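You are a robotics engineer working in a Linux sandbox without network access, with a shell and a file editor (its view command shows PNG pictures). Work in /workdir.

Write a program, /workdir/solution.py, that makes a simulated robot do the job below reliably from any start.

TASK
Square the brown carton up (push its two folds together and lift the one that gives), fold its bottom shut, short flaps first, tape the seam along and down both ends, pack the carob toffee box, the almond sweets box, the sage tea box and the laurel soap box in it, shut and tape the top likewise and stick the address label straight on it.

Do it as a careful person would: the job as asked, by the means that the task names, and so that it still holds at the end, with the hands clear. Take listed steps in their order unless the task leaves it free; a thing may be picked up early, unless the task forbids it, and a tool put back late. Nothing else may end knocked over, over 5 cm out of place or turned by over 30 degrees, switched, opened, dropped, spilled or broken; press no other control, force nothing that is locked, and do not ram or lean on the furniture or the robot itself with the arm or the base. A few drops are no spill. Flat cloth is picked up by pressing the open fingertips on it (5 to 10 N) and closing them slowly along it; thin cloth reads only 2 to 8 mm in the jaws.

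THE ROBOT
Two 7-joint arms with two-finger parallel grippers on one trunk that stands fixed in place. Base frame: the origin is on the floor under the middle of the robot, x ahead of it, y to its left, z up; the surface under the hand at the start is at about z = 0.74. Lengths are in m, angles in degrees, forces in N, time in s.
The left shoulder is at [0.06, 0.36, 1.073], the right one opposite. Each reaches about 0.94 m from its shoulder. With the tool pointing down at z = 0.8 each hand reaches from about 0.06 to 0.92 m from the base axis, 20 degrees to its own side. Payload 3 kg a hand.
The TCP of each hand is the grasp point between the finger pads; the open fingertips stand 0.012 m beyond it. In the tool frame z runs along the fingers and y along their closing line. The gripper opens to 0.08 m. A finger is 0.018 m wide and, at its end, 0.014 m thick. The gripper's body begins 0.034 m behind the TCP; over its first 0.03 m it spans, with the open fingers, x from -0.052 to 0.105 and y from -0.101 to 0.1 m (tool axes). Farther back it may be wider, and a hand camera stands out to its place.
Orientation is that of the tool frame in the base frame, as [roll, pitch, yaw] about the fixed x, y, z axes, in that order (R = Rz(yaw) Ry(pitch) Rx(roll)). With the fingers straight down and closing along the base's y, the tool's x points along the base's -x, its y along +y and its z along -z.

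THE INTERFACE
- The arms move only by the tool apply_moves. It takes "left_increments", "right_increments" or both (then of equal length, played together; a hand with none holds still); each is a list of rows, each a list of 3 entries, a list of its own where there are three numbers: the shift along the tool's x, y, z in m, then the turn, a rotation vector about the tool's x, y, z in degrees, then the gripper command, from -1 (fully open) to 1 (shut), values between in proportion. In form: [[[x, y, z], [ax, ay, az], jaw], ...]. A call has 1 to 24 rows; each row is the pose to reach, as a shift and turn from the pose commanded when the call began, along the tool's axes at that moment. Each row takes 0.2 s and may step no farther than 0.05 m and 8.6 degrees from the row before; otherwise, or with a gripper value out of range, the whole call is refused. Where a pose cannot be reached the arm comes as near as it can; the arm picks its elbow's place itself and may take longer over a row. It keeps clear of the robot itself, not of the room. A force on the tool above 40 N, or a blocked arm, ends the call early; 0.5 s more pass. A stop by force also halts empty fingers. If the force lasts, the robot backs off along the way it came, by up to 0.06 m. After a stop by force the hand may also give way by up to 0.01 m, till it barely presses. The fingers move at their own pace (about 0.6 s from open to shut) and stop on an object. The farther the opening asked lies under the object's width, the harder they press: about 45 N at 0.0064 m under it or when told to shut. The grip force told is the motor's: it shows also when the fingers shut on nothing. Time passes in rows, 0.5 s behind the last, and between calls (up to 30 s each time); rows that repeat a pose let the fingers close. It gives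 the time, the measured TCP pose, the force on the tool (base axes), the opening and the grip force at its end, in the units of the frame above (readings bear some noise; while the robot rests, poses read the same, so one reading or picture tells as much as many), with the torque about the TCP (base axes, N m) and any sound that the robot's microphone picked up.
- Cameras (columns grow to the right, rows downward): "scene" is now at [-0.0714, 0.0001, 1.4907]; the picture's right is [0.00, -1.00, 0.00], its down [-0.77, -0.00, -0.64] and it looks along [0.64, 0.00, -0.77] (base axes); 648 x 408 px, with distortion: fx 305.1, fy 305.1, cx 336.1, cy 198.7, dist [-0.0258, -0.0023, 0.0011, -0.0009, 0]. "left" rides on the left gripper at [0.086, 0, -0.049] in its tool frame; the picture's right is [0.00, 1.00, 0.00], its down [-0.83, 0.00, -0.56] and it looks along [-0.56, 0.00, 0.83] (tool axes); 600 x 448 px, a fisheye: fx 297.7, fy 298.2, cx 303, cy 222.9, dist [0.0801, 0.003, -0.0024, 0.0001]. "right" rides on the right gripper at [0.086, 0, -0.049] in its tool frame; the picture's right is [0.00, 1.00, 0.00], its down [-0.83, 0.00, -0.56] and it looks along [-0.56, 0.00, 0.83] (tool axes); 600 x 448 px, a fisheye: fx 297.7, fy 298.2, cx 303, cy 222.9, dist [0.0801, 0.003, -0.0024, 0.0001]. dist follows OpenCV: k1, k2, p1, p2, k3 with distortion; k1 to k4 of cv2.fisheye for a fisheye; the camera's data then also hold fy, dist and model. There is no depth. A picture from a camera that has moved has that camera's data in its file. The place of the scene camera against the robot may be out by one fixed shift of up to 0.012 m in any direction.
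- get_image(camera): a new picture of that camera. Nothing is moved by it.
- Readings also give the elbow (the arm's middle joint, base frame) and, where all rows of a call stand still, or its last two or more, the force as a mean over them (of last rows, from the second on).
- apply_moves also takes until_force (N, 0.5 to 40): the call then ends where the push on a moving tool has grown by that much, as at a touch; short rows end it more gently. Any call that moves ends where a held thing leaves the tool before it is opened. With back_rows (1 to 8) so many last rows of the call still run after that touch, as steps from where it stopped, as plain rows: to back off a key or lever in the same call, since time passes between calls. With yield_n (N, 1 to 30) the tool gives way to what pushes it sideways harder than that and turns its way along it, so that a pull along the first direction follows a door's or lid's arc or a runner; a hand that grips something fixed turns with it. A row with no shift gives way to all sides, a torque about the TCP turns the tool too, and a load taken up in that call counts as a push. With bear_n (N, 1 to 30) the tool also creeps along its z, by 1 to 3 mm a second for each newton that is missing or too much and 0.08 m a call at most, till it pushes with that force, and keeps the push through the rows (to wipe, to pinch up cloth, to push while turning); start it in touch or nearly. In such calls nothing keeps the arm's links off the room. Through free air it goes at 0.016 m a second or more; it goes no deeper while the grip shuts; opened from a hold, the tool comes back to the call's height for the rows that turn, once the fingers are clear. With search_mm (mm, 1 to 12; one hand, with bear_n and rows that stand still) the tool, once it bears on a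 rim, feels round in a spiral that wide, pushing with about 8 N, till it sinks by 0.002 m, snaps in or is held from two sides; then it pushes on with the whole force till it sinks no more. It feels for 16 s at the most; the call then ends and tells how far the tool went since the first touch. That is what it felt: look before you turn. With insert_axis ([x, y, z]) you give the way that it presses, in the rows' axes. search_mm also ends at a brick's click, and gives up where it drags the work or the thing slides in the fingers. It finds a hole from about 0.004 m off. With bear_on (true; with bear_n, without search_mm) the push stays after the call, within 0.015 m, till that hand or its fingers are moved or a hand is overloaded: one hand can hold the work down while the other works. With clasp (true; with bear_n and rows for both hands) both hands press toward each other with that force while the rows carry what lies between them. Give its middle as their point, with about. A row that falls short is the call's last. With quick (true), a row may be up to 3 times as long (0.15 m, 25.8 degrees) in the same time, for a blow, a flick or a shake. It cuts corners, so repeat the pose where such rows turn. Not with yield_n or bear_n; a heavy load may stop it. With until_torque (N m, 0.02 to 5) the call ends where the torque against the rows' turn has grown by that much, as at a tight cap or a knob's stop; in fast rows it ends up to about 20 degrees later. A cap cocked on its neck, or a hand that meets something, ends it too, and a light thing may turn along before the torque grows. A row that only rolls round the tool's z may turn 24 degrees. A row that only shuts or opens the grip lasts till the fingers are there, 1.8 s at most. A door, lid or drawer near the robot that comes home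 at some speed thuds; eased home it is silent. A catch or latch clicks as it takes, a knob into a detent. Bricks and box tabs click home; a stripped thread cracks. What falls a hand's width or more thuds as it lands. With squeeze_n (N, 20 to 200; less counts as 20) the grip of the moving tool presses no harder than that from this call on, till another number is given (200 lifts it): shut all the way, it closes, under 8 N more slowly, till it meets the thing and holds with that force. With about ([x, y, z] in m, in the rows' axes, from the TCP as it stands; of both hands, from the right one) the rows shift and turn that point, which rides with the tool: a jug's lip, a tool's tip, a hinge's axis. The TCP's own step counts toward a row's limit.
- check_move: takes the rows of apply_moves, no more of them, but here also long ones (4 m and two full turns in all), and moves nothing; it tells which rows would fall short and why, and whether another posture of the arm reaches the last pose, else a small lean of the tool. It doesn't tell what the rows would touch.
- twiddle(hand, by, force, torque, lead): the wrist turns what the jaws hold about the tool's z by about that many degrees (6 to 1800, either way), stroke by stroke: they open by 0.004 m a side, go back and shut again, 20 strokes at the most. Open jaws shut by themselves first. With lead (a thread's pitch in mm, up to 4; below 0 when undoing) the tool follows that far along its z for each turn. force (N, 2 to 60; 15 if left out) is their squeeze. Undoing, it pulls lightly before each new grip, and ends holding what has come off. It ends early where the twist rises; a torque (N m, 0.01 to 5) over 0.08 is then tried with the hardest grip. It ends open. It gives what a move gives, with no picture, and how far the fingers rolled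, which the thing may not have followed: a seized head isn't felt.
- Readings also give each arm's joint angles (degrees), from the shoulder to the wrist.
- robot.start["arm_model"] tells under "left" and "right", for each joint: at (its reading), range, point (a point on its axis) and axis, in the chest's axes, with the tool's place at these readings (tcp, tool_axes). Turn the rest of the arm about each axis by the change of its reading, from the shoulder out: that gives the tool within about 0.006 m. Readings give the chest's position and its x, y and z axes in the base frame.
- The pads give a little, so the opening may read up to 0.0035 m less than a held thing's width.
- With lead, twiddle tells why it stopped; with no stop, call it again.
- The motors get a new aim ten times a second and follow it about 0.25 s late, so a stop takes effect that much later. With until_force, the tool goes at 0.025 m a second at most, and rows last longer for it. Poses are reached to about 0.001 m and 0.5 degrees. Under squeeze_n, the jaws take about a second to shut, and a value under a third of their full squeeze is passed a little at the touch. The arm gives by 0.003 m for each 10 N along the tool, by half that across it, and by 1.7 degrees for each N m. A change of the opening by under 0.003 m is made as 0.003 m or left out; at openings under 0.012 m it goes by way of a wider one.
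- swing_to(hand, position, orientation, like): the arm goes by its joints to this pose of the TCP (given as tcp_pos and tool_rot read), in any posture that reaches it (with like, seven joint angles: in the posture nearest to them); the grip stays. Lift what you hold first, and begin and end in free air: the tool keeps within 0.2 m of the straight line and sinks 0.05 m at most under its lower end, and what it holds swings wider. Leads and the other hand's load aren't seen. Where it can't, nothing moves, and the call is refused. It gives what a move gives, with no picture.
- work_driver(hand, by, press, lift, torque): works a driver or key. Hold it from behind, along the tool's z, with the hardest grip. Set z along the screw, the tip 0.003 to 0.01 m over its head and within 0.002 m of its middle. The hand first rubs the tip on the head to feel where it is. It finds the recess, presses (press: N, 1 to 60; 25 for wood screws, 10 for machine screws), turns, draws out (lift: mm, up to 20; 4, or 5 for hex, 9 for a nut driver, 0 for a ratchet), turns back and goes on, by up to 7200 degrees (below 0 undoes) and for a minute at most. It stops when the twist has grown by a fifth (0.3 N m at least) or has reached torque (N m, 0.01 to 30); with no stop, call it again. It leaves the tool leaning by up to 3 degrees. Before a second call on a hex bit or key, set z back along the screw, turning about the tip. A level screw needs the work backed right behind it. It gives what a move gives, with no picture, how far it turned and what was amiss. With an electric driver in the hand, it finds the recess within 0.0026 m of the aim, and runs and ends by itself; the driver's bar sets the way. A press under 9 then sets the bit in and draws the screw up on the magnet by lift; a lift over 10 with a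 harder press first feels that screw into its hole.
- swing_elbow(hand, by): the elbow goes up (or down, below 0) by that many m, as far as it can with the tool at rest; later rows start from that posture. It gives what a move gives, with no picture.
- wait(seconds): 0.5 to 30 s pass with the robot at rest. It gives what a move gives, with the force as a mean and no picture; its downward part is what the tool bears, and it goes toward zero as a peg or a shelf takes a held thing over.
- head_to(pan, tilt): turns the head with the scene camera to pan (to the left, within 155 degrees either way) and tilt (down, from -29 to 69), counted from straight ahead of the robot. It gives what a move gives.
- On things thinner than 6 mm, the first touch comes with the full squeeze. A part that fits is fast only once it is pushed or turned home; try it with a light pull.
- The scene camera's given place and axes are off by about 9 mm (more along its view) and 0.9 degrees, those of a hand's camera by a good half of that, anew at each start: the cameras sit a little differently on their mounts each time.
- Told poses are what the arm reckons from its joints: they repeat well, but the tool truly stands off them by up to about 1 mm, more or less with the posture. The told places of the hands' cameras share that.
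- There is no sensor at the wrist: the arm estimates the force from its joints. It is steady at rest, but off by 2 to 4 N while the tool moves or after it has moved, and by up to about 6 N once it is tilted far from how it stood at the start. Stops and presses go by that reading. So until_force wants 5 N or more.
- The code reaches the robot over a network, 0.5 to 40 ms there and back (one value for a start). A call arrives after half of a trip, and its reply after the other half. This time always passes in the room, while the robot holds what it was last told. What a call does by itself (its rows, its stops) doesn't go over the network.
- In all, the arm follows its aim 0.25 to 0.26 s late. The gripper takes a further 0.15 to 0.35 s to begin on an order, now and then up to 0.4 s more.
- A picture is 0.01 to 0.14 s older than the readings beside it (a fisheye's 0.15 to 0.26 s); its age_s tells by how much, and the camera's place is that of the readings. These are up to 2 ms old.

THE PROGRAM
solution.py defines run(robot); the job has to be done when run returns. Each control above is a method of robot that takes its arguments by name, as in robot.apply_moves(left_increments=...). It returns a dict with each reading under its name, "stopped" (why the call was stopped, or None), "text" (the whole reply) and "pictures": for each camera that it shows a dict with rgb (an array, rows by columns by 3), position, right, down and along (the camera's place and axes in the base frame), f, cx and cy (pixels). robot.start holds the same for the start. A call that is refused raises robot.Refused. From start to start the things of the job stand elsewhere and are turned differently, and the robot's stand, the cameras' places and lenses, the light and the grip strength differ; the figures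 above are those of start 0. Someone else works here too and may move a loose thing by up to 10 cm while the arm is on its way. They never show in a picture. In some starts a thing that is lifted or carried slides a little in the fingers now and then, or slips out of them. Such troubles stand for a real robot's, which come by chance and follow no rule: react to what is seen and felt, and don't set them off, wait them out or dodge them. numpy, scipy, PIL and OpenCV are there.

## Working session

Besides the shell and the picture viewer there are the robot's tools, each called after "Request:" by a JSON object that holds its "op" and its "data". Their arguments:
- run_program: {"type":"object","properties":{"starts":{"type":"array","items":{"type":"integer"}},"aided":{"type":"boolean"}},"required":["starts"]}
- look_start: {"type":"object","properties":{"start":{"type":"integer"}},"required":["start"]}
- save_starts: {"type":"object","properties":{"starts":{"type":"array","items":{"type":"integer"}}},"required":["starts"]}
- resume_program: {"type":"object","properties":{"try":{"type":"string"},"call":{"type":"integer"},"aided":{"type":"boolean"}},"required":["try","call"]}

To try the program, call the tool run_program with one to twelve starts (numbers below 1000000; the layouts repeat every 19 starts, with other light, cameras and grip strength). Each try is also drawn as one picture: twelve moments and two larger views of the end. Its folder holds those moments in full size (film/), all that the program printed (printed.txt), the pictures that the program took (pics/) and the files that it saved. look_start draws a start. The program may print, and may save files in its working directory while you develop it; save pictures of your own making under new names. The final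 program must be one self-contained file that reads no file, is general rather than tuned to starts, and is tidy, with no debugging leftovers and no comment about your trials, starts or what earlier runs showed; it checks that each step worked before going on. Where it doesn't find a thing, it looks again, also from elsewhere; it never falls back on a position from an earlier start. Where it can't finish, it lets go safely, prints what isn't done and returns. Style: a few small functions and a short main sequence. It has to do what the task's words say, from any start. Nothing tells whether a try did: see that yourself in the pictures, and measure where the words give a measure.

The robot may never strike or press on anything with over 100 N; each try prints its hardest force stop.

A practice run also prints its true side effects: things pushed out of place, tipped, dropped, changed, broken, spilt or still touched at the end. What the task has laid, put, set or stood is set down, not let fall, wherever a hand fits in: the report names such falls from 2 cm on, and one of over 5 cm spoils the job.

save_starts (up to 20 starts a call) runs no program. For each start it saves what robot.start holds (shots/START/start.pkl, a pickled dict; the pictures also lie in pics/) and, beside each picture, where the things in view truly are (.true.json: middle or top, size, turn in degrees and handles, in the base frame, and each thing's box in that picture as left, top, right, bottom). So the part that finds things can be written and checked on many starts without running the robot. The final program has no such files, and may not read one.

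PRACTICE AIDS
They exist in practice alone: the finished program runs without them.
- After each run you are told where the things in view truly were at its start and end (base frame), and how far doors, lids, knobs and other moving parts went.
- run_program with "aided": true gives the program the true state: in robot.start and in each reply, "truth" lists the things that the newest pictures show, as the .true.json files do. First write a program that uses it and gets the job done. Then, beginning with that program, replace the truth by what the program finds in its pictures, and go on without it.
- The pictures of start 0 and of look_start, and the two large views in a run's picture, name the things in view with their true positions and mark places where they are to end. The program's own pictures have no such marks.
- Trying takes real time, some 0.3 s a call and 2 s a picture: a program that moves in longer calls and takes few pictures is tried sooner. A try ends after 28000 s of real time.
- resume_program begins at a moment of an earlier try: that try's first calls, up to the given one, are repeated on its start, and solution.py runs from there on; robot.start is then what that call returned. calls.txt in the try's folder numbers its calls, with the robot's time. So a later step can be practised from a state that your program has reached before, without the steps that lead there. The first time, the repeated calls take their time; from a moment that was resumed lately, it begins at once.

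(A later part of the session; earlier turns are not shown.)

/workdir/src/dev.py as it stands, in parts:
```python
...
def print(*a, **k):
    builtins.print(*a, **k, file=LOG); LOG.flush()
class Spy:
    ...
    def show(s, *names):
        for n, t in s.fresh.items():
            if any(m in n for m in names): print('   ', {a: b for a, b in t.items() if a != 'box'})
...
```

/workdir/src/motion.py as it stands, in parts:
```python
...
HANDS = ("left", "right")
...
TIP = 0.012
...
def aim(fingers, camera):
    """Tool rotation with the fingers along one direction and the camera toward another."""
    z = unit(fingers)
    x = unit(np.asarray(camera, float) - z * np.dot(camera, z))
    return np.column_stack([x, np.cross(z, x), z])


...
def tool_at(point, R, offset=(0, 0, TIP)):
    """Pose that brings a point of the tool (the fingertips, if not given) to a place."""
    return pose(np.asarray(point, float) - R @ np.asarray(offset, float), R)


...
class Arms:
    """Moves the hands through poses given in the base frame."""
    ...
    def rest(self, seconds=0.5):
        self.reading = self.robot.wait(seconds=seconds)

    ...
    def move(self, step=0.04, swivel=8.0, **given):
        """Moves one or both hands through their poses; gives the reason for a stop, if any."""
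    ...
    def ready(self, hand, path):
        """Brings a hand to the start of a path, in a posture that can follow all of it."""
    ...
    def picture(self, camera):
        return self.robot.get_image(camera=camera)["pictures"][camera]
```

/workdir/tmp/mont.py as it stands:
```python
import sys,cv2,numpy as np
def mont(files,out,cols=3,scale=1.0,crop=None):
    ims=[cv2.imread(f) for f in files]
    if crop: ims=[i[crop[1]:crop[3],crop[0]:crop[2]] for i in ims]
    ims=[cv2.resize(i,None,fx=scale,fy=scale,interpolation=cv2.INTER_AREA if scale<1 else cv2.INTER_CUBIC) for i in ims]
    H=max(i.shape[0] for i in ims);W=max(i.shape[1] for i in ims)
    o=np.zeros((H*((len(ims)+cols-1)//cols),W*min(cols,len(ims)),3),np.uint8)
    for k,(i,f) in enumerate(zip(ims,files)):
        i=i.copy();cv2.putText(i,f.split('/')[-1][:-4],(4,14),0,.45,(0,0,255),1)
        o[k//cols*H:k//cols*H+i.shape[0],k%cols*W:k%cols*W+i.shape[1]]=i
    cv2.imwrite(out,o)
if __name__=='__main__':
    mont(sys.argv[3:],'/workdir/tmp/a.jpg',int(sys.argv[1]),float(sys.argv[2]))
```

```bash
cd /workdir && cat src/camera.py src/dev.py mk.sh last.sh pics.sh && cat exp/open.py exp/clasp.py exp/e9.py exp/gun.py
```

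```text
import cv2


class View:
    """A picture with its camera: maps between the base frame and pixels."""

    def __init__(self, shot, correction=None):
        self.rgb = np.asarray(shot["rgb"])
        axes = np.column_stack([shot["right"], shot["down"], shot["along"]]).astype(float)
        u, _, vt = np.linalg.svd(axes)
        self.told = pose(shot["position"], u @ vt)
        self.pose = self.told if correction is None else self.told @ correction
        self.focal = np.array([shot["f"], shot.get("fy", shot["f"])], float)
        self.centre = np.array([shot["cx"], shot["cy"]], float)
        self.dist = np.array(shot.get("dist", [0] * 5), float)
        self.fisheye = shot.get("model") == "fisheye"

    def lens(self, local):
        """Pixels of points given in the camera's axes."""
        x, y, z = np.moveaxis(local, -1, 0)
        k = self.dist
        if self.fisheye:
            r = np.hypot(x, y) + 1e-12
            a = np.minimum(np.arctan2(r, z), 1.6)
            s = a * (1 + a ** 2 * (k[0] + a ** 2 * (k[1] + a ** 2 * (k[2] + a ** 2 * k[3])))) / r
            flat = np.stack([x * s, y * s], -1)
        else:
            x, y = x / np.maximum(z, 1e-3), y / np.maximum(z, 1e-3)
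            q = np.minimum(x * x + y * y, 3.0)
            s = 1 + q * (k[0] + q * (k[1] + q * k[4]))
            flat = np.stack([x * s + 2 * k[2] * x * y + k[3] * (q + 2 * x * x),
                             y * s + k[2] * (q + 2 * y * y) + 2 * k[3] * x * y], -1)
        return flat * self.focal + self.centre

    def pixels(self, points):
        return self.lens((np.asarray(points, float) - self.pose[:3, 3]) @ self.pose[:3, :3])

    def local_rays(self, pixels):
        K = np.array([[self.focal[0], 0, self.centre[0]], [0, self.focal[1], self.centre[1]], [0, 0, 1]])
        given = np.asarray(pixels, float).reshape(-1, 1, 2)
        undo = cv2.fisheye.undistortPoints if self.fisheye else cv2.undistortPoints
        flat = undo(given, K, self.dist).reshape(-1, 2)
        rays = np.column_stack([flat, np.ones(len(flat))])
        return rays / np.linalg.norm(rays, axis=1, keepdims=True)

    def at_height(self, pixels, z):
        """Where the pixels' rays meet a level plane."""
        rays = self.local_rays(pixels) @ self.pose[:3, :3].T
        eye = self.pose[:3, 3]
        return eye + rays * ((z - eye[2]) / np.minimum(rays[:, 2], -1e-3))[:, None]

    def sample(self, image, points, outside=0):
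        """Values of a picture at a grid of points of the base frame."""
        px = self.pixels(points).astype(np.float32)
        return cv2.remap(image, px[..., 0], px[..., 1], cv2.INTER_LINEAR, borderValue=outside)

# ---------------- dev helpers ----------------
import pickle, time
np.set_printoptions(precision=4, suppress=True, linewidth=200)
import builtins
LOG = open('log.txt', 'w')
def print(*a, **k):
    builtins.print(*a, **k, file=LOG); LOG.flush()
class Spy:
    def __init__(s, robot):
        s.r = robot; s.start = robot.start; s.Refused = robot.Refused; s.n = 0; s.truth = {}; s.log = []; s.verbose = True
        s.take(robot.start)
        s.first = robot.start if 'arm_model' in robot.start else MODEL
    def take(s, o):
        s.fresh = {t['name'].replace('brown carton ', ''): t for t in o.get('truth', [])}
        s.truth.update(s.fresh)
    def __getattr__(s, name):
        def call(**k):
            o = getattr(s.r, name)(**k); s.n += 1; s.take(o)
            s.log.append((s.n, name, {a: b for a, b in o.items() if a not in ('pictures', 'text')}))
            if s.verbose and 't' in o:
                hs = [h for h in HANDS if h + '_increments' in k or k.get('hand') == h] or HANDS
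                f = lambda v, d=3: '[' + ' '.join(f'{x:.{d}f}' for x in v) + ']'
                extra = [l for l in o['text'].split('\n') if not l.startswith(('t:', 'left_', 'right_', 'chest', 'head', 'left joints', 'right joints', 'stops so far'))]
                extra = [l[:130] for l in extra]
                print(f"#{s.n} {o['t']:.0f}s {name[:5]}", *[f"{h[0].upper()}{f(o[h+'_tcp_pos'])} F{f(o[h+'_force'],1)} w{o[h+'_gripper_width']*1000:.0f}" + (f" q{f(o[h+'_joint angles'],0)}" if s.verbose > 1 else '') for h in hs], s.angles(), *extra)
            elif s.verbose and name == 'get_image':
                print(f"#{s.n} pic {k['camera']}", s.angles())
            return o
        return call
    def angles(s):
        return ' '.join(''.join(w[0] for w in n.split()[:2]) + f"{t['now']:.1f}" for n, t in sorted(s.fresh.items()) if 'now' in t)
    def show(s, *names):
        for n, t in s.fresh.items():
            if any(m in n for m in names): print('   ', {a: b for a, b in t.items() if a != 'box'})
    def save(s):
        pickle.dump(s.log, open('log.pkl', 'wb'))

def run(robot):
    spy = Spy(robot)
    try:
        main(spy)
    except Exception:
        import traceback; print(traceback.format_exc()); builtins.print(traceback.format_exc()[-600:])
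    spy.save()
    print('END', spy.n)

CAM = np.array([[0, 1, 0], [-.8266, 0, -.5628], [-.5628, 0, .8266]]).T
def eye_pose(cam, target, right):
    cam = np.array(cam, float); al = unit(np.array(target) - cam)
    r = unit(np.array(right, float) - al * np.dot(right, al)); R = np.array([r, np.cross(al, r), al]).T @ CAM.T
    u, _, vt = np.linalg.svd(R); R = u @ vt
    return pose(cam - R @ np.array([.086, 0, -.049]), R)

MODEL={'arm_model': {'left': {'at': [6.88, 0.76, 2.13, 116.18, -0.03, 63.05, 9.04], 'range': [[-164.0, 164.0], [-99.0, 99.0], [-164.0, 164.0], [6.0, 174.0], [-164.0, 164.0], [-33.0, 179.0], [-209.0, 119.0]], 'point': [[0.06, 0.36, 0.0], [0.06, 0.36, 0.0], [0.0642, 0.3595, 0.316], [0.1456, 0.3466, 0.3149], [0.5207, 0.287, 0.2144], [0.5207, 0.287, 0.2144], [0.6076, 0.2732, 0.1075]], 'axis': [[0.0, 0.0, -1.0], [0.1198, 0.9928, 0.0], [-0.0132, 0.0016, -0.9999], [0.1567, 0.9876, -0.0005], [-0.8804, 0.1399, 0.4531], [0.157, 0.9876, 0.0], [-0.0002, 0.0001, 1.0]], 'slides': [False, False, False, False, False, False, False], 'tcp': [0.6076, 0.2732, 0.0075], 'tool_axes': [[-1.0, -0.0002, -0.0002], [-0.0002, 1.0, -0.0001], [0.0002, -0.0001, -1.0]]}, 'right': {'at': [10.23, -3.97, 4.94, 135.65, 0.46, 48.3, 14.88], 'range': [[-164.0, 164.0], [-99.0, 99.0], [-164.0, 164.0], [6.0, 174.0], [-164.0, 164.0], [-33.0, 179.0], [-209.0, 119.0]], 'point': [[0.06, -0.36, 0.0], [0.06, -0.36, 0.0], [0.0385, -0.3639, 0.3152], [0.1179, -0.3423, 0.3209], [0.4479, -0.2542, 0.1271], [0.4479, -0.2542, 0.1271], [0.533, -0.2316, 0.0201]], 'axis': [[0.0, 0.0, 1.0], [-0.1775, 0.9841, 0.0], [-0.0682, -0.0123, 0.9976], [-0.2614, 0.9652, -0.006], [0.7218, 0.1913, -0.6652], [-0.2563, 0.9666, 0.0], [0.0001, 0.0, -1.0]], 'slides': [False, False, False, False, False, False, False], 'tcp': [0.533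, -0.2316, -0.0799], 'tool_axes': [[-1.0, 0.0005, -0.0001], [0.0005, 1.0, 0.0], [0.0001, 0.0, -1.0]]}}, 'chest position': [-0.0001, 0.0001, 1.073], 'chest axes': [[1.0, 0.0004, 0.0], [-0.0004, 1.0, 0.0], [0.0, 0.0, 1.0]]}
#!/bin/bash
# usage: mk.sh file...  -> solution.py = motion + dev + files
cd /workdir; cat src/motion.py src/reach.py src/camera.py src/dev.py "$@" > solution.py; python3 -m py_compile solution.py
#!/bin/bash
cd /workdir; d=$(ls -d runs/* | tail -1); echo $d; tail -${1:-60} $d/log.txt | sed -E "s/ [bflr][bt]-?0\.[0-9]//g; s/'moves': 'turns', //; s/, 'shut_open.*//; s/ (bw|rw)[0-9.]+//g; s/ apply//; s/'name': 'brown carton//" | cut -c1-${W:-200}
#!/bin/bash
# pics.sh cols scale [pattern] [run]
cd /workdir; rm -f tmp/a.jpg; d=${4:-$(ls -d runs/* | tail -1)}; python3 tmp/mont.py $1 $2 $(ls $d/pics/*.png | grep -v /000_ | grep -E "${3:-.}")
def groove(A,u,th,w=.04,tilt=15,push=0,press=0):
    t=np.radians(th); k=np.radians(tilt)
    off=.002+.002*np.sin(t) if th<90 else .004/np.tan(t/2)
    reach=w/np.cos(k) if th<90-tilt else w*np.sin(t+k)/np.sin(t)
    inner=A+u*(.2+.15*np.cos(t)+off-reach-push)+Z*(.008+.15*np.sin(t)-press)
    R=aim(-Z*np.cos(k)-u*np.sin(k),np.cross(u,Z))
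    side=-np.sign(R[:,1]@u)
    return tool_at(inner,R,(0,side*w/2,TIP))
def stop(A,u,tilt,back=0):
    k=np.radians(tilt); R=aim(-Z*np.cos(k)+u*np.sin(k),-u)
    return tool_at(A-u*(.002+back)+Z*(.002+.018*np.sin(k)),R,(-.009,0,TIP))
def clasp_poses(centre,s,lean,gapw,tilt=35):
    """s: unit from right hand to left hand; lean: deg about s (positive = wrists away from robot)"""
    out={}; k=np.radians(tilt)
    for h,g in (('left',1),('right',-1)):
        R=aim(-Z*np.cos(k)-g*s*np.sin(k),g*s)
        out[h]=turned(tool_at(centre+g*s*(.104+gapw),R,(-.009,0,TIP)),centre,s,lean)
    return out
def main(r):
    a=Arms(r); r.verbose=2
    a.opening.update(left=.05,right=.05)
    c=np.array([.41,-.141,.819]); g=np.array([.45,-.16,.8645])
    P=lambda p,l,w:clasp_poses(p,Y,l,w)
    way=[P(c+Z*.2,0,.08),P(c+Z*.02,-20,.04),P(c,-20,.02),P(c,-20,-.003),P(c+Z*.08,-20,-.003),P(g+Z*.035,25,-.003),P(g+Z*.025,70,-.003),P(g,70,-.003),P(g,70,.03),P(g+Z*.2,30,.08)]
    for h in HANDS: a.ready(h,[w[h] for w in way])
    for w,st in zip(way[1:],(.04,.01,.004,.015,.015,.015,.004,.005,.04)):
        if a.move(**w,step=st,swivel=6): return
        if st==.004: r.show('wall')
    a.picture('scene'); r.show('bottom flap','top flap')
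ROLLER=np.array([.142,-.049,0]); BETA=np.radians(6)
GRIP=pose([-.036,-.017,.004],aim([np.sin(BETA),0,-np.cos(BETA)],-X))
def gun_hand(p,s,alpha):
    al=np.radians(alpha); xg=-Z*np.cos(al)-s*np.sin(al); yg=-s*np.cos(al)+Z*np.sin(al)
    R=np.column_stack([xg,yg,np.cross(xg,yg)])
    return pose(p-R@ROLLER,R)@GRIP
```

```bash
cd /workdir
W=220 ./last.sh 40; ls runs/023_start4 runs/023_start4/film runs/023_start4/pics
```

```text
runs/023_start4
#1 127s wait L[0.406 0.128 0.907] F[-0.6 1.4 -0.3] w40 R[0.407 -0.343 0.992] F[-1.1 -1.7 -0.5] w40 lw81.5
ready left direct -2.29 best 0.96 [ 51. -18. -15. 151.  46.  33. -90.]
#2 133s swing L[0.410 0.057 1.023] F[1.2 0.8 0.5] w40 q[50 -18 -13 151 46 33 -91] lw81.5
ready right direct 0.23 best 0.48 [   1.  -28.  -13.  156.   32.   62. -118.]
#3 136s swing R[0.410 -0.339 1.024] F[-1.8 -2.1 1.0] w40 q[2 -28 -13 156 32 62 -118] lw81.5
#4 138s L[0.407 0.017 0.844] F[1.4 1.3 2.1] w50 q[63 15 -15 140 134 19 -178] R[0.409 -0.298 0.844] F[-2.8 -1.5 -0.9] w50 q[22 -1 -19 162 96 34 -183] lw81.5
#5 139s L[0.407 -0.003 0.823] F[-0.3 1.6 1.1] w50 q[64 20 -15 136 138 20 -180] R[0.409 -0.279 0.823] F[-1.3 -2.1 0.7] w50 q[23 4 -17 160 104 35 -188] lw81.5
#6 140s L[0.407 -0.022 0.824] F[1.1 12.7 0.1] w50 q[65 21 -14 134 138 19 -179] R[0.408 -0.259 0.824] F[-3.2 -11.2 -0.8] w50 q[25 5 -15 160 107 35 -188] lw89.7
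    { left wall', 'centre': [0.409, -0.038, 0.819], 'axis': [-1.0, -0.01, 0.0], 'pivot': [0.409, -0.04, 0.894], 'now': 89.7
    { right wall', 'centre': [0.411, -0.242, 0.819], 'axis': [-1.0, -0.01, 0.0], 'pivot': [0.411, -0.24, 0.744], 'now': 89.7
    { back wall', 'centre': [0.41, -0.14, 0.896], 'axis': [-1.0, -0.01, 0.0], 'pivot': [0.411, -0.24, 0.894], 'now': 90.3
#7 142s L[0.408 -0.022 0.904] F[1.2 9.7 -1.7] w50 q[63 9 -10 137 123 11 -164] R[0.409 -0.259 0.904] F[-1.7 -12.7 -1.3] w50 q[24 -14 -14 166 86 28 -164] lw89.8
#8 144s L[0.453 -0.041 0.904] F[-0.2 10.2 0.6] w50 q[48 19 -13 124 63 55 -92] R[0.453 -0.278 0.904] F[-2.4 -11.4 1.1] w50 q[15 6 -17 140 40 67 -111] lw89.9
#9 146s L[0.455 -0.042 0.891] F[0.3 7.1 -0.4] w50 q[36 40 -11 102 65 97 -70] R[0.456 -0.278 0.891] F[-1.9 -9.4 1.7] w50 q[9 32 -15 114 37 107 -89] lw89.5
#10 148s L[0.455 -0.042 0.866] F[0.3 7.9 1.2] w50 q[37 43 -12 101 66 97 -72] R[0.455 -0.279 0.866] F[-2.8 -11.1 1.8] w50 q[8 36 -14 113 37 105 -90] lw89.5
    { left wall', 'centre': [0.45, -0.058, 0.863], 'axis': [-0.02, 0.0, 1.0], 'pivot': [0.525, -0.06, 0.864], 'now': 89.5
    { right wall', 'centre': [0.451, -0.262, 0.863], 'axis': [-0.02, 0.0, 1.0], 'pivot': [0.376, -0.26, 0.862], 'now': 89.5
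    { back wall', 'centre': [0.527, -0.16, 0.864], 'axis': [-0.02, 0.0, 1.0], 'pivot': [0.525, -0.26, 0.864], 'now': 90.5
#11 150s L[0.451 -0.017 0.869] F[-1.0 -11.6 3.4] w50 q[36 42 -12 102 62 99 -74] R[0.455 -0.308 0.866] F[-3.7 -0.6 0.9] w50 q[6 36 -15 112 34 106 -92] lw89.3
#12 152s L[0.453 0.039 1.069] F[-0.3 -0.8 0.5] w50 q[41 -2 -16 126 46 73 -76] R[0.453 -0.358 1.068] F[-1.0 -3.3 0.9] w50 q[5 -7 -19 128 26 94 -100] lw89.3
#13 pic scene lw89.3
    { right bottom flap', 'centre': [0.451, -0.262, 0.941], 'handles': [[0.427, -0.262, 0.971]], 'axis': [-1.0, 0.0, 0.0], 'pivot': [0.451, -0.262, 0.903], 'now': 0.0
    { left bottom flap', 'centre': [0.449, -0.058, 0.941], 'handles': [[0.473, -0.058, 0.971]], 'axis': [1.0, 0.0, 0.0], 'pivot': [0.449, -0.058, 0.903], 'now': -0.0
    { back bottom flap', 'centre': [0.527, -0.16, 0.945], 'handles': [[0.527, -0.192, 0.975]], 'axis': [0.01, -1.0, 0.0], 'pivot': [0.527, -0.16, 0.907], 'now': 0.0
    { front bottom flap', 'centre': [0.373, -0.16, 0.945], 'handles': [[0.373, -0.128, 0.975]], 'axis': [-0.01, 1.0, 0.0], 'pivot': [0.373, -0.16, 0.907], 'now': 0.4
    { right top flap', 'centre': [0.451, -0.262, 0.782], 'handles': [[0.451, -0.262, 0.752]], 'axis': [1.0, 0.0, 0.0], 'pivot': [0.451, -0.262, 0.82], 'now': 0.0
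    { left top flap', 'centre': [0.449, -0.058, 0.782], 'handles': [[0.449, -0.058, 0.752]], 'axis': [-1.0, 0.0, 0.0], 'pivot': [0.449, -0.058, 0.82], 'now': -0.0
END 13
runs/023_start4:
calls.txt
film
film.png
log.pkl
log.txt
pics
printed.txt
solution.py

runs/023_start4/film:
00_67s.png
01_74s.png
02_83s.png
03_103s.png
04_109s.png
05_116s.png
06_126s.png
07_136s.png
08_144s.png
09_152s.png
10_152s.png
11_152s.png

runs/023_start4/pics:
079_scene.json
079_scene.png
095_scene.json
095_scene.png
```

View /workdir/runs/023_start4/film.png

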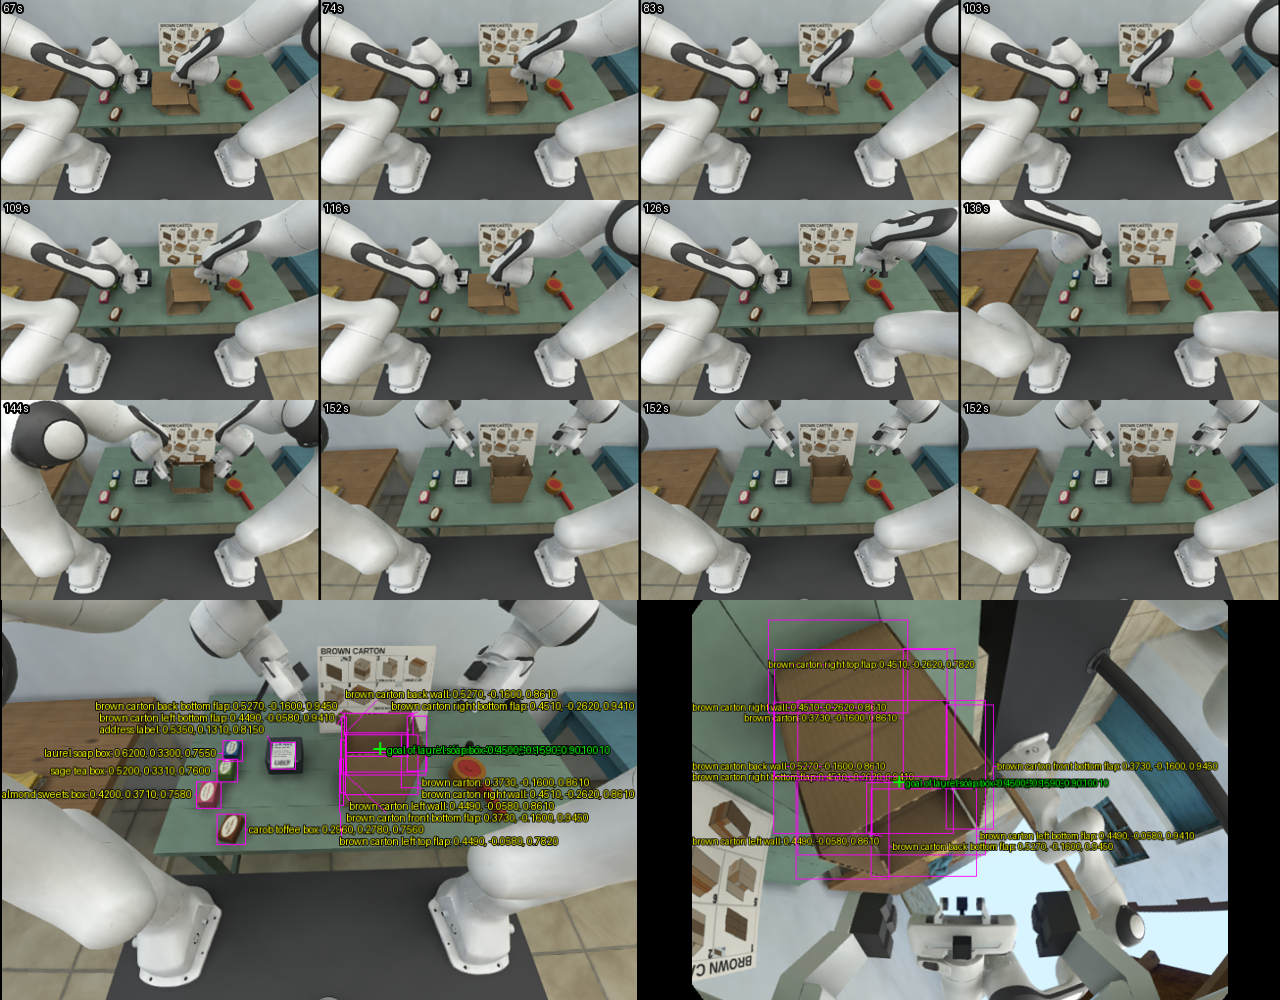

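```bash
cd /workdir && cat runs/023_start4/printed.txt | tail -30; python3 -c "
import json
for t in json.load(open('shots/4/pics/000_scene.true.json')) if isinstance(json.load(open('shots/4/pics/000_scene.true.json')),list) else json.load(open('shots/4/pics/000_scene.true.json'))['things']:
    print(t)
"; cat tmp/lib.py; cat tmp/kin.py | head -80
```

```text
{'name': 'brown carton', 'centre': [0.405, -0.125, 0.742], 'size': [0.2, 0.091, 0.004], 'yaw': -90.0, 'tilt': 0, 'foot_top_z': [0.74, 0.743]}
{'name': 'carob toffee box', 'centre': [0.296, 0.278, 0.756], 'size': [0.08, 0.05, 0.032], 'yaw': 166.0, 'tilt': 0, 'foot_top_z': [0.74, 0.772], 'box': [219, 218, 248, 249]}
{'name': 'brown carton inside', 'top': [0.365, -0.125, 0.818], 'size': [0.188, 0.138], 'yaw': -90.0}
{'name': 'almond sweets box', 'centre': [0.301, 0.123, 0.758], 'size': [0.08, 0.052, 0.036], 'yaw': -172.0, 'tilt': 0, 'foot_top_z': [0.74, 0.776], 'box': [276, 214, 298, 246]}
{'name': 'sage tea box', 'centre': [0.426, 0.055, 0.76], 'size': [0.07, 0.048, 0.04], 'yaw': -107.0, 'tilt': 0, 'foot_top_z': [0.74, 0.78], 'box': [297, 182, 323, 206]}
{'name': 'laurel soap box', 'centre': [0.419, 0.171, 0.755], 'size': [0.075, 0.05, 0.03], 'yaw': 22.0, 'tilt': 0, 'foot_top_z': [0.74, 0.77], 'box': [263, 184, 286, 211]}
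{'name': 'address label', 'centre': [0.535, 0.13, 0.815], 'size': [0.076, 0.114, 0.0], 'yaw': -90.0, 'tilt': 0, 'foot_top_z': [0.814, 0.816], 'box': [274, 145, 300, 172]}
{'name': 'brown carton back top flap', 'centre': [0.489, -0.275, 0.751], 'handles': [[0.519, -0.275, 0.751]], 'moves': 'turns', 'axis': [0.0, 1.0, 0.0], 'pivot': [0.451, -0.275, 0.751], 'now': 0.0, 'shut_open': [90.0, 0.0], 'box': [379, 169, 440, 188]}
{'name': 'brown carton front top flap', 'centre': [0.489, -0.125, 0.742], 'handles': [[0.519, -0.125, 0.742]], 'moves': 'turns', 'axis': [0.0, -1.0, 0.0], 'pivot': [0.451, -0.125, 0.742], 'now': 0.0, 'shut_open': [90.0, 0.0], 'box': [378, 172, 381, 188]}
{'name': 'brown carton back wall', 'centre': [0.405, -0.275, 0.751], 'moves': 'turns', 'axis': [-1.0, 0.0, 0.0], 'pivot': [0.405, -0.375, 0.749], 'now': 178.0, 'shut_open': [90.0, 0.0], 'box': [380, 186, 448, 212]}
{'name': 'brown carton left top flap', 'centre': [0.485, -0.1, 0.748], 'handles': [[0.515, -0.1, 0.748]], 'moves': 'turns', 'axis': [0.0, 1.0, -0.03], 'pivot': [0.447, -0.1, 0.748], 'now': 0.0, 'shut_open': [90.0, 0.0], 'box': [336, 171, 380, 191]}
{'name': 'brown carton left wall', 'centre': [0.405, -0.1, 0.748], 'moves': 'turns', 'axis': [-1.0, 0.0, 0.0], 'pivot': [0.405, -0.175, 0.749], 'now': 2.0, 'shut_open': [90.0, 0.0], 'box': [335, 189, 384, 213]}
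{'name': 'leaflet', 'centre': [0.809, -0.2, 0.873], 'size': [0.42, 0.193, 0.265], 'yaw': -90.0, 'tilt': 0, 'foot_top_z': [0.74, 1.005], 'box': [322, 46, 436, 136]}
{'name': 'brown carton back bottom flap', 'centre': [0.321, -0.275, 0.751], 'handles': [[0.292, -0.307, 0.751]], 'moves': 'turns', 'axis': [0.0, -1.0, 0.0], 'pivot': [0.359, -0.275, 0.751], 'now': 0.0, 'shut_open': [90.0, 0.0], 'box': [386, 210, 453, 234]}
{'name': 'label feeder', 'centre': [0.561, 0.13, 0.777], 'size': [0.12, 0.118, 0.075], 'yaw': -90.0, 'tilt': 0, 'foot_top_z': [0.74, 0.815], 'box': [268, 139, 308, 178]}
{'name': 'brown carton front bottom flap', 'centre': [0.321, -0.125, 0.742], 'handles': [[0.291, -0.093, 0.742]], 'moves': 'turns', 'axis': [0.0, 1.0, 0.0], 'pivot': [0.359, -0.125, 0.742], 'now': 0.0, 'shut_open': [90.0, 0.0], 'box': [338, 213, 403, 237]}
import json,glob,pickle,sys,os
exec(open('/workdir/src/motion.py').read()); exec(open('/workdir/src/reach.py').read()); exec(open('/workdir/src/camera.py').read())
np.set_printoptions(precision=4,suppress=True,linewidth=180)
def shot(png):
    d=json.load(open(png[:-4]+'.json')); d['rgb']=cv2.imread(png)[:,:,::-1].copy(); return d
def view(png,corr=None): return View(shot(png),corr)
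def ortho(v,o,ex,ey,xr,yr,res=.0005,grid=.02):
    xs=np.arange(xr[0],xr[1],res); ys=np.arange(yr[1],yr[0],-res)
    P=np.asarray(o)+xs[None,:,None]*np.asarray(ex)+ys[:,None,None]*np.asarray(ey)
    im=v.sample(v.rgb,P)[:,:,::-1].copy()
    if grid:
        ov=im.copy()
        for g in np.arange(np.ceil(xr[0]/grid),xr[1]/grid):
            c=int(round((g*grid-xr[0])/res)); cv2.line(ov,(c,0),(c,im.shape[0]),(255,255,0),1); cv2.putText(im,'%d'%round(g*grid*1000),(c+2,10),0,.35,(0,255,255),1);cv2.putText(ov,'%d'%round(g*grid*1000),(c+2,10),0,.35,(0,255,255),1)
        for g in np.arange(np.ceil(yr[0]/grid),yr[1]/grid):
            c=int(round((yr[1]-g*grid)/res)); cv2.line(ov,(0,c),(im.shape[1],c),(255,255,0),1); cv2.putText(im,'%d'%round(g*grid*1000),(2,c-2),0,.35,(0,255,255),1);cv2.putText(ov,'%d'%round(g*grid*1000),(2,c-2),0,.35,(0,255,255),1)
        im=cv2.addWeighted(im,.75,ov,.25,0)
    return im
def lastrun(): return sorted(glob.glob('/workdir/runs/*'))[-1]
def runpics(d=None,pat=''): return [f for f in sorted(glob.glob((d or lastrun())+'/pics/*'+pat+'.png')) if '/000_' not in f]
exec(open('/workdir/tmp/lib.py').read())
S0=pickle.load(open('/workdir/shots/2/start.pkl','rb'))
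CH=np.array([0,0,1.073])
class Kin:
    def __init__(s,h):
        m=S0['arm_model'][h]; s.h=h; s.at=np.array(m['at']); s.ax=np.array([unit(a) for a in m['axis']]); s.pt=np.array(m['point'])+CH; s.rg=np.array(m['range'])
        u,_,vt=np.linalg.svd(np.array(m['tool_axes']).T); s.T=pose(np.array(m['tcp'])+CH,u@vt)
        s.K=[np.array([[0,-a[2],a[1]],[a[2],0,-a[0]],[-a[1],a[0],0]]) for a in s.ax]
    def fk(s,q):
        R=np.eye(3); t=np.zeros(3); A=[];P=[]
        for i in range(7):
            A.append(R@s.ax[i]); P.append(R@s.pt[i]+t)
            d=np.radians(q[i]-s.at[i]); r=np.eye(3)+np.sin(d)*s.K[i]+(1-np.cos(d))*s.K[i]@s.K[i]
            t=t+R@(s.pt[i]-r@s.pt[i]); R=R@r
        T=pose(t,R)@s.T; A=np.array(A);P=np.array(P)
        return T,np.vstack([np.cross(A,T[:3,3]-P).T,A.T]),P
    def ik(s,T,q,it=30,pull=None,gain=0):
        q=np.array(q,float)
        for k in range(it):
            F,J,P=s.fk(q); e=np.r_[T[:3,3]-F[:3,3],Rotation.from_matrix(T[:3,:3]@F[:3,:3].T).as_rotvec()]
            if np.abs(e).max()<2e-4 and (k>0 or not gain): break
            W=np.ones(7)
            for _ in range(3):
                Jw=J*W; Ji=Jw.T@np.linalg.inv(Jw@Jw.T+1e-4*np.eye(6)); d=Ji@e
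                if gain and k==0: d=d+gain*W*((np.eye(7)-Ji@Jw)@np.radians(pull-q))
                d=np.degrees(d); d*=min(1,15/max(1e-9,np.abs(d).max())); n=q+d
                bad=((n<s.rg[:,0])|(n>s.rg[:,1]))&(W>0)
                if not bad.any(): break
                W[bad]=0
            q=np.clip(n,s.rg[:,0],s.rg[:,1])
        F=s.fk(q)[0]; return q,gap(F,T)
    def follow(s,q,ways,pull=None,gain=0):
        A=s.fk(q)[0]; out=[]
        for B in ways:
            d,a=gap(A,B); n=int(np.ceil(max(d/.02,a/4,1e-3)))
            for i in range(n):
                q,e=s.ik(blend(A,B,(i+1)/n),q,pull=pull,gain=gain); out.append((q,e))
            A=B
        return out
    def margin(s,q): return np.minimum(q-s.rg[:,0],s.rg[:,1]-q)
K={h:Kin(h) for h in HANDS}
ROLLER=np.array([.142,-.049,0]); BETA=np.radians(6)
GRIP=pose([-.036,-.017,.004],aim([np.sin(BETA),0,-np.cos(BETA)],-X))
def gun_hand(p,s,alpha):
    al=np.radians(alpha); xg=-Z*np.cos(al)-s*np.sin(al); yg=-s*np.cos(al)+Z*np.sin(al)
    R=np.column_stack([xg,yg,np.cross(xg,yg)])
    return pose(p-R@ROLLER,R)@GRIP
def search(h,ways,n=40,top=4,seed=0,show=True):
    k=K[h]; rng=np.random.default_rng(seed); res=[]
    for i in range(n):
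        q0=np.array([rng.uniform(-60,60),rng.uniform(-40,60),rng.uniform(-60,60),rng.uniform(80,160),rng.uniform(-150,150),rng.uniform(0,150),rng.uniform(-200,110)])
        q,e=k.ik(ways[0],q0,it=60)
        if e[0]>.001 or e[1]>.3: continue
        o=[(q,e)]+k.follow(q,ways[1:]); Q=np.array([a for a,_ in o]); err=max(e[0]+e[1]/300 for _,e in o)
        m=np.min([k.margin(a) for a in Q],0); el=min(k.fk(a)[2][3][2] for a in Q[::3])
        res.append((min(m.min(),25)-err*2000+min(el-1.2,0)*100-np.abs(Q[:,2]).max()*.02,q,Q[-1],m.min(),int(m.argmin())+1,err,el))
    res.sort(key=lambda r:-r[0]); out=[]
    for r in res:
        if all(np.abs(r[1]-o[1]).max()>30 for o in out): out.append(r)
    if show:
        for r in out[:top]: print('  ',r[1].round(),'->',r[2].round(),'margin %.0f j%d err %.3f elbow %.2f'%r[3:])
    return out
```

```bash
cd /workdir && ls runs/002_start2/pics | grep png; ls runs/019_start3/pics runs/020_start3/pics | grep png; grep -h -i "gun" shots/*/pics/*.true.json | head -3; python3 - <<'EOF'
import json,glob
for f in sorted(glob.glob('/workdir/shots/*/pics/*.true.json')):
    d=json.load(open(f)); d=d if isinstance(d,list) else d['things']
    for t in d:
        if 'tape' in t['name']: print(f[15:25],t); break
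    else: continue
    break
EOF
```

```text
000_left.png
000_right.png
000_scene.png
002_right.png
004_right.png
006_right.png
009_right.png
011_right.png
013_right.png
016_right.png
018_right.png
020_left.png
023_left.png
025_left.png
000_left.png
000_right.png
000_scene.png
003_right.png
015_left.png
018_left.png
024_left.png
025_scene.png
026_scene.png
029_left.png
031_left.png
032_scene.png
034_left.png
038_left.png
044_left.png
{"time_s": 0.0, "things": [{"name": "brown carton", "centre": [0.614, -0.239, 0.742], "size": [0.2, 0.091, 0.004], "yaw": -81.0, "tilt": 0, "foot_top_z": [0.74, 0.743], "box": [62, 179, 177, 239]}, {"name": "carob toffee box", "centre": [0.423, -0.016, 0.756], "size": [0.08, 0.05, 0.032], "yaw": -120.0, "tilt": 0, "foot_top_z": [0.74, 0.772], "box": [184, 20, 289, 114]}, {"name": "brown carton inside", "top": [0.575, -0.245, 0.818], "size": [0.188, 0.138], "yaw": -81.0}, {"name": "almond sweets box", "centre": [0.442, 0.165, 0.758], "size": [0.08, 0.052, 0.036], "yaw": -138.0, "tilt": 0, "foot_top_z": [0.74, 0.776], "box": [373, 39, 470, 144]}, {"name": "sage tea box", "centre": [0.55, -0.044, 0.76], "size": [0.07, 0.048, 0.04], "yaw": -77.0, "tilt": 0, "foot_top_z": [0.74, 0.78], "box": [183, 152, 261, 217]}, {"name": "laurel soap box", "centre": [0.436, -0.267, 0.755], "size": [0.075, 0.05, 0.03], "yaw": -50.0, "tilt": 0, "foot_top_z": [0.74, 0.77], "box": [8, 56, 81, 146]}, {"name": "address label", "centre": [0.669, -0.047, 0.815], "size": [0.076, 0.114, 0.0], "yaw": -91.0, "tilt": 0, "foot_top_z": [0.814, 0.816], "box": [186, 256, 259, 322]}, {"name": "brown carton back bottom flap", "centre": [0.555, -0.4, 0.751], "handles": [[0.531, -0.437, 0.751]], "moves": "turns", "axis": [0.16, -0.99, 0.0], "pivot": [0.593, -0.394, 0.751], "now":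 0.0, "shut_open": [90.0, 0.0], "box": [-31, 151, 65, 220]}, {"name": "brown carton back wall", "centre": [0.638, -0.387, 0.751], "moves": "turns", "axis": [-0.99, -0.16, 0.0], "pivot": [0.654, -0.485, 0.749], "now": 178.0, "shut_open": [90.0, 0.0], "box": [-8, 200, 94, 267]}, {"name": "label feeder", "centre": [0.695, -0.048, 0.777], "size": [0.12, 0.118, 0.075], "yaw": -91.0, "tilt": 0, "foot_top_z": [0.74, 0.815], "box": [175, 238, 280, 333]}, {"name": "brown carton front bottom flap", "centre": [0.531, -0.252, 0.742], "handles": [[0.497, -0.225, 0.742]], "moves": "turns", "axis": [-0.16, 0.99, 0.0], "pivot": [0.569, -0.246, 0.742], "now": 0.0, "shut_open": [90.0, 0.0], "box": [20, 122, 150, 203]}, {"name": "red tape gun", "centre": [0.573, -0.595, 0.769], "size": [0.307, 0.125, 0.058], "yaw": -10.0, "tilt": 0, "foot_top_z": [0.74, 0.798], "handles": [[0.478, -0.596, 0.769]], "box": [-68, 144, -10, 279]}, {"name": "brown carton left bottom flap", "centre": [0.531, -0.227, 0.748], "handles": [[0.505, -0.255, 0.749]], "moves": "turns", "axis": [0.16, -0.99, 0.03], "pivot": [0.569, -0.221, 0.748], "now": 0.0, "shut_open": [90.0, 0.0], "box": [38, 125, 150, 205]}, {"name": "brown carton back top flap", "centre": [0.721, -0.373, 0.751], "handles": [[0.75, -0.368, 0.751]], "moves": "turns", "axis": [-0.16, 0.99, 0.0], "pivot": [0.683, -0.379, 0.751], "now": 0.0, "shut_open": [90.0, 0.0], "box": [20, 249, 115, 298]}, {"name": "brown carton left wall", "centre": [0.61, -0.214, 0.748], "moves": "turns", "axis": [-0.99, -0.16, 0.0], "pivot": [0.622, -0.288, 0.749], "now": 2.0, "shut_open": [90.0, 0.0], "box": [65, 182, 174, 253]}, {"name": "brown carton front top flap", "centre": [0.697, -0.225, 0.742], "handles": [[0.726, -0.22, 0.742]], "moves": "turns", "axis": [0.16, -0.99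, 0.0], "pivot": [0.659, -0.231, 0.742], "now": 0.0, "shut_open": [90.0, 0.0], "box": [93, 238, 184, 287]}]}
{"time_s": 0.0, "things": [{"name": "brown carton", "centre": [0.614, -0.239, 0.742], "size": [0.2, 0.091, 0.004], "yaw": -81.0, "tilt": 0, "foot_top_z": [0.74, 0.743]}, {"name": "carob toffee box", "centre": [0.423, -0.016, 0.756], "size": [0.08, 0.05, 0.032], "yaw": -120.0, "tilt": 0, "foot_top_z": [0.74, 0.772], "box": [554, 48, 626, 132]}, {"name": "brown carton inside", "top": [0.575, -0.245, 0.818], "size": [0.188, 0.138], "yaw": -81.0}, {"name": "almond sweets box", "centre": [0.442, 0.165, 0.758], "size": [0.08, 0.052, 0.036], "yaw": -138.0, "tilt": 0, "foot_top_z": [0.74, 0.776], "box": [628, 84, 672, 160]}, {"name": "sage tea box", "centre": [0.55, -0.044, 0.76], "size": [0.07, 0.048, 0.04], "yaw": -77.0, "tilt": 0, "foot_top_z": [0.74, 0.78], "box": [524, 147, 585, 200]}, {"name": "laurel soap box", "centre": [0.436, -0.267, 0.755], "size": [0.075, 0.05, 0.03], "yaw": -50.0, "tilt": 0, "foot_top_z": [0.74, 0.77], "box": [389, 28, 480, 117]}, {"name": "address label", "centre": [0.669, -0.047, 0.815], "size": [0.076, 0.114, 0.0], "yaw": -91.0, "tilt": 0, "foot_top_z": [0.814, 0.816], "box": [509, 229, 576, 290]}, {"name": "brown carton back bottom flap", "centre": [0.555, -0.4, 0.751], "handles": [[0.531, -0.437, 0.751]], "moves": "turns", "axis": [0.16, -0.99, 0.0], "pivot": [0.593, -0.394, 0.751], "now": 0.0, "shut_open": [90.0, 0.0], "box": [230, 123, 393, 202]}, {"name": "brown carton back wall", "centre": [0.638, -0.387, 0.751], "moves": "turns", "axis": [-0.99, -0.16, 0.0], "pivot": [0.654, -0.485, 0.749], "now": 178.0, "shut_open": [90.0, 0.0], "box": [244, 180, 395, 253]}, {"name": "label feeder", "centre": [0.695, -0.048, 0.777], "size": [0.12,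 0.118, 0.075], "yaw": -91.0, "tilt": 0, "foot_top_z": [0.74, 0.815], "box": [472, 219, 574, 303]}, {"name": "brown carton front bottom flap", "centre": [0.531, -0.252, 0.742], "handles": [[0.497, -0.225, 0.742]], "moves": "turns", "axis": [-0.16, 0.99, 0.0], "pivot": [0.569, -0.246, 0.742], "now": 0.0, "shut_open": [90.0, 0.0], "box": [351, 101, 503, 183]}, {"name": "red tape gun", "centre": [0.573, -0.595, 0.769], "size": [0.307, 0.125, 0.058], "yaw": -10.0, "tilt": 0, "foot_top_z": [0.74, 0.798], "handles": [[0.478, -0.596, 0.769]], "box": [120, 51, 221, 281]}, {"name": "brown carton left bottom flap", "centre": [0.531, -0.227, 0.748], "handles": [[0.505, -0.255, 0.749]], "moves": "turns", "axis": [0.16, -0.99, 0.03], "pivot": [0.569, -0.221, 0.748], "now": 0.0, "shut_open": [90.0, 0.0], "box": [392, 107, 504, 188]}, {"name": "brown carton back top flap", "centre": [0.721, -0.373, 0.751], "handles": [[0.75, -0.368, 0.751]], "moves": "turns", "axis": [-0.16, 0.99, 0.0], "pivot": [0.683, -0.379, 0.751], "now": 0.0, "shut_open": [90.0, 0.0], "box": [262, 237, 391, 287]}, {"name": "brown carton left wall", "centre": [0.61, -0.214, 0.748], "moves": "turns", "axis": [-0.99, -0.16, 0.0], "pivot": [0.622, -0.288, 0.749], "now": 2.0, "shut_open": [90.0, 0.0], "box": [392, 165, 495, 235]}, {"name": "brown carton front top flap", "centre": [0.697, -0.225, 0.742], "handles": [[0.726, -0.22, 0.742]], "moves": "turns", "axis": [0.16, -0.99, 0.0], "pivot": [0.659, -0.231, 0.742], "now": 0.0, "shut_open": [90.0, 0.0], "box": [391, 235, 395, 270]}]}
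{"time_s": 0.0, "things": [{"name": "brown carton", "centre": [0.614, -0.239, 0.742], "size": [0.2, 0.091, 0.004], "yaw": -81.0, "tilt": 0, "foot_top_z": [0.74, 0.743]}, {"name": "carob toffee box", "centre": [0.423, -0.016, 0.756], "size": [0.08, 0.05, 0.032], "yaw": -120.0, "tilt": 0, "foot_top_z": [0.74, 0.772], "box": [305, 215, 340, 245]}, {"name": "brown carton inside", "top": [0.575, -0.245, 0.818], "size": [0.188, 0.138], "yaw": -81.0}, {"name": "almond sweets box", "centre": [0.442, 0.165, 0.758], "size": [0.08, 0.052, 0.036], "yaw": -138.0, "tilt": 0, "foot_top_z": [0.74, 0.776], "box": [235, 213, 272, 249]}, {"name": "sage tea box", "centre": [0.55, -0.044, 0.76], "size": [0.07, 0.048, 0.04], "yaw": -77.0, "tilt": 0, "foot_top_z": [0.74, 0.78], "box": [313, 179, 341, 206]}, {"name": "laurel soap box", "centre": [0.436, -0.267, 0.755], "size": [0.075, 0.05, 0.03], "yaw": -50.0, "tilt": 0, "foot_top_z": [0.74, 0.77], "box": [397, 200, 429, 233]}, {"name": "address label", "centre": [0.669, -0.047, 0.815], "size": [0.076, 0.114, 0.0], "yaw": -91.0, "tilt": 0, "foot_top_z": [0.814, 0.816], "box": [311, 137, 339, 165]}, {"name": "brown carton back bottom flap", "centre": [0.555, -0.4, 0.751], "handles": [[0.531, -0.437, 0.751]], "moves": "turns", "axis": [0.16, -0.99, 0.0], "pivot": [0.593, -0.394, 0.751], "now": 0.0, "shut_open": [90.0, 0.0], "box": [411, 166, 480, 198]}, {"name": "brown carton back wall", "centre": [0.638, -0.387, 0.751], "moves": "turns", "axis": [-0.99, -0.16, 0.0], "pivot": [0.654, -0.485, 0.749], "now": 178.0, "shut_open": [90.0, 0.0], "box": [398, 147, 468, 180]}, {"name": "label feeder", "centre": [0.695, -0.048, 0.777], "size": [0.12, 0.118, 0.075], "yaw": -91.0, "tilt": 0, "foot_top_z": [0.74, 0.815], "box": [303, 132, 345, 175]}, {"name":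 "brown carton front bottom flap", "centre": [0.531, -0.252, 0.742], "handles": [[0.497, -0.225, 0.742]], "moves": "turns", "axis": [-0.16, 0.99, 0.0], "pivot": [0.569, -0.246, 0.742], "now": 0.0, "shut_open": [90.0, 0.0], "box": [364, 180, 435, 212]}, {"name": "red tape gun", "centre": [0.573, -0.595, 0.769], "size": [0.307, 0.125, 0.058], "yaw": -10.0, "tilt": 0, "foot_top_z": [0.74, 0.798], "handles": [[0.478, -0.596, 0.769]], "box": [479, 128, 532, 209]}, {"name": "brown carton left bottom flap", "centre": [0.531, -0.227, 0.748], "handles": [[0.505, -0.255, 0.749]], "moves": "turns", "axis": [0.16, -0.99, 0.03], "pivot": [0.569, -0.221, 0.748], "now": 0.0, "shut_open": [90.0, 0.0], "box": [363, 179, 419, 210]}, {"name": "brown carton back top flap", "centre": [0.721, -0.373, 0.751], "handles": [[0.75, -0.368, 0.751]], "moves": "turns", "axis": [-0.16, 0.99, 0.0], "pivot": [0.683, -0.379, 0.751], "now": 0.0, "shut_open": [90.0, 0.0], "box": [389, 133, 452, 159]}, {"name": "brown carton left wall", "centre": [0.61, -0.214, 0.748], "moves": "turns", "axis": [-0.99, -0.16, 0.0], "pivot": [0.622, -0.288, 0.749], "now": 2.0, "shut_open": [90.0, 0.0], "box": [353, 160, 409, 191]}, {"name": "brown carton front top flap", "centre": [0.697, -0.225, 0.742], "handles": [[0.726, -0.22, 0.742]], "moves": "turns", "axis": [0.16, -0.99, 0.0], "pivot": [0.659, -0.231, 0.742], "now": 0.0, "shut_open": [90.0, 0.0], "box": [347, 146, 398, 170]}]}
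1/pics/000 {'name': 'red tape gun', 'centre': [0.573, -0.595, 0.769], 'size': [0.307, 0.125, 0.058], 'yaw': -10.0, 'tilt': 0, 'foot_top_z': [0.74, 0.798], 'handles': [[0.478, -0.596, 0.769]], 'box': [-68, 144, -10, 279]}
```

```bash
cd /workdir && python3 tmp/mont.py 3 0.8 runs/002_start2/pics/00{2,4,6}_right.png runs/002_start2/pics/01{6,8}_right.png runs/020_start3/pics/038_left.png
```

```text
(no output)
```

View /workdir/tmp/a.jpg

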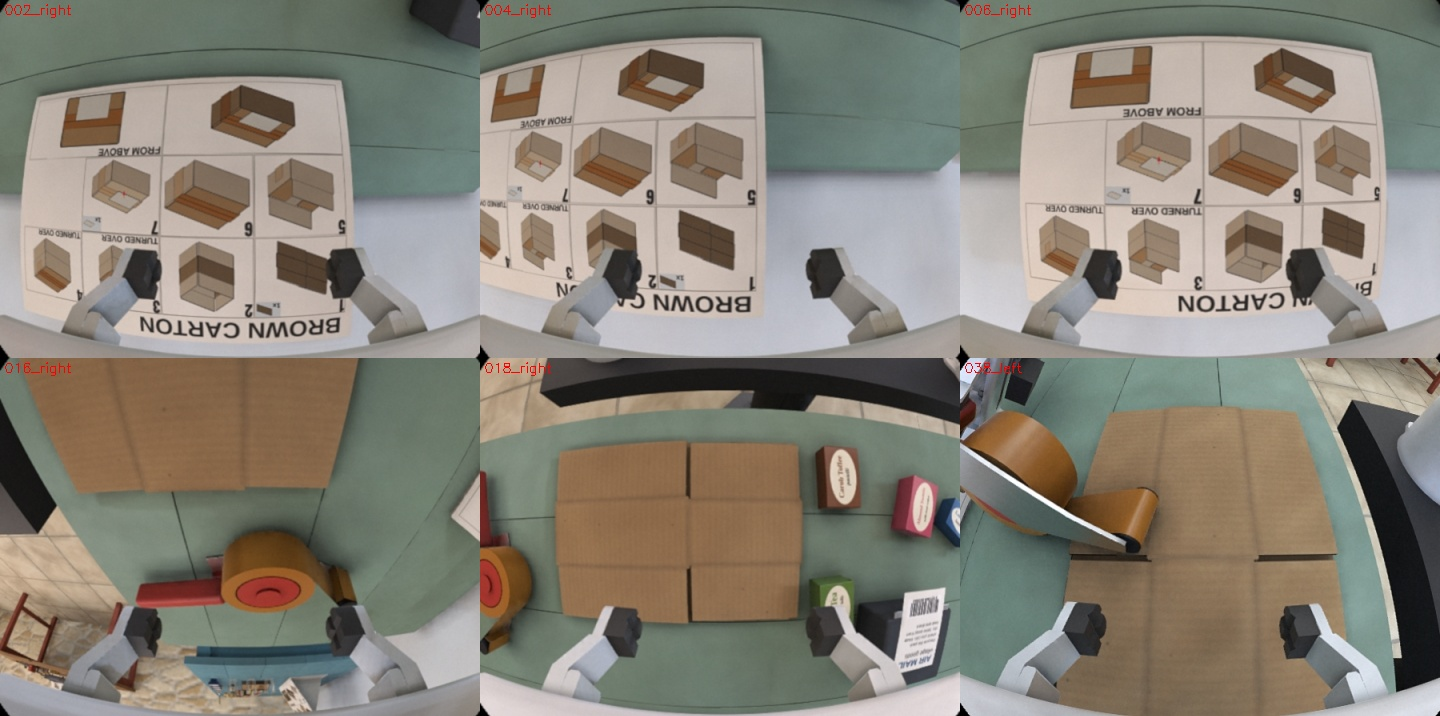

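```bash
cd /workdir && cat > exp/flap.py <<'EOF'
def pusher(hinge,inward,u,h,tilt=10,w=.08,cam=-X):
    """inner finger's leading lower edge at u inward / h above the hinge; closing line along inward"""
    k=np.radians(tilt); R=aim(-Z*np.cos(k)+inward*np.sin(k),cam)
    side=np.sign(R[:,1]@inward)
    return tool_at(hinge+inward*u+Z*h,R,(0,side*(w/2+.014),TIP))
EOF
cat > exp/e10.py <<'EOF'
def main(r):
    a=Arms(r); r.verbose=1
    a.opening.update(left=.08,right=.08)
    c=np.array([.462,-.16,.903])
    P=lambda u,h:{'left':pusher(c+Y*.102,-Y,u,h),'right':pusher(c-Y*.102,Y,u,h)}
    way=[P(-.03,.14),P(-.02,.055),P(.01,.055),P(.03,.048),P(.035,.02),P(.035,.003)]
    for h in HANDS: a.ready(h,[w[h] for w in way])
    for w in way[1:]:
        if a.move(**w,step=.01): return
    a.move(**P(.035,.06),step=.01)
    a.move(**P(.035,.003),step=.01)
    for u,h in ((.03,-.005),(.027,-.012),(.024,-.017)):
        if a.move(**P(u,h),step=.004): break
    a.picture('scene')
    a.move(**P(.024,.003),step=.01)
    a.move(**P(.024,.06),step=.01)
    a.rest(3)
    a.picture('scene'); a.picture('left'); r.show('bottom flap')
EOF
./mk.sh exp/flap.py exp/e10.py
```

```text
(no output)
```

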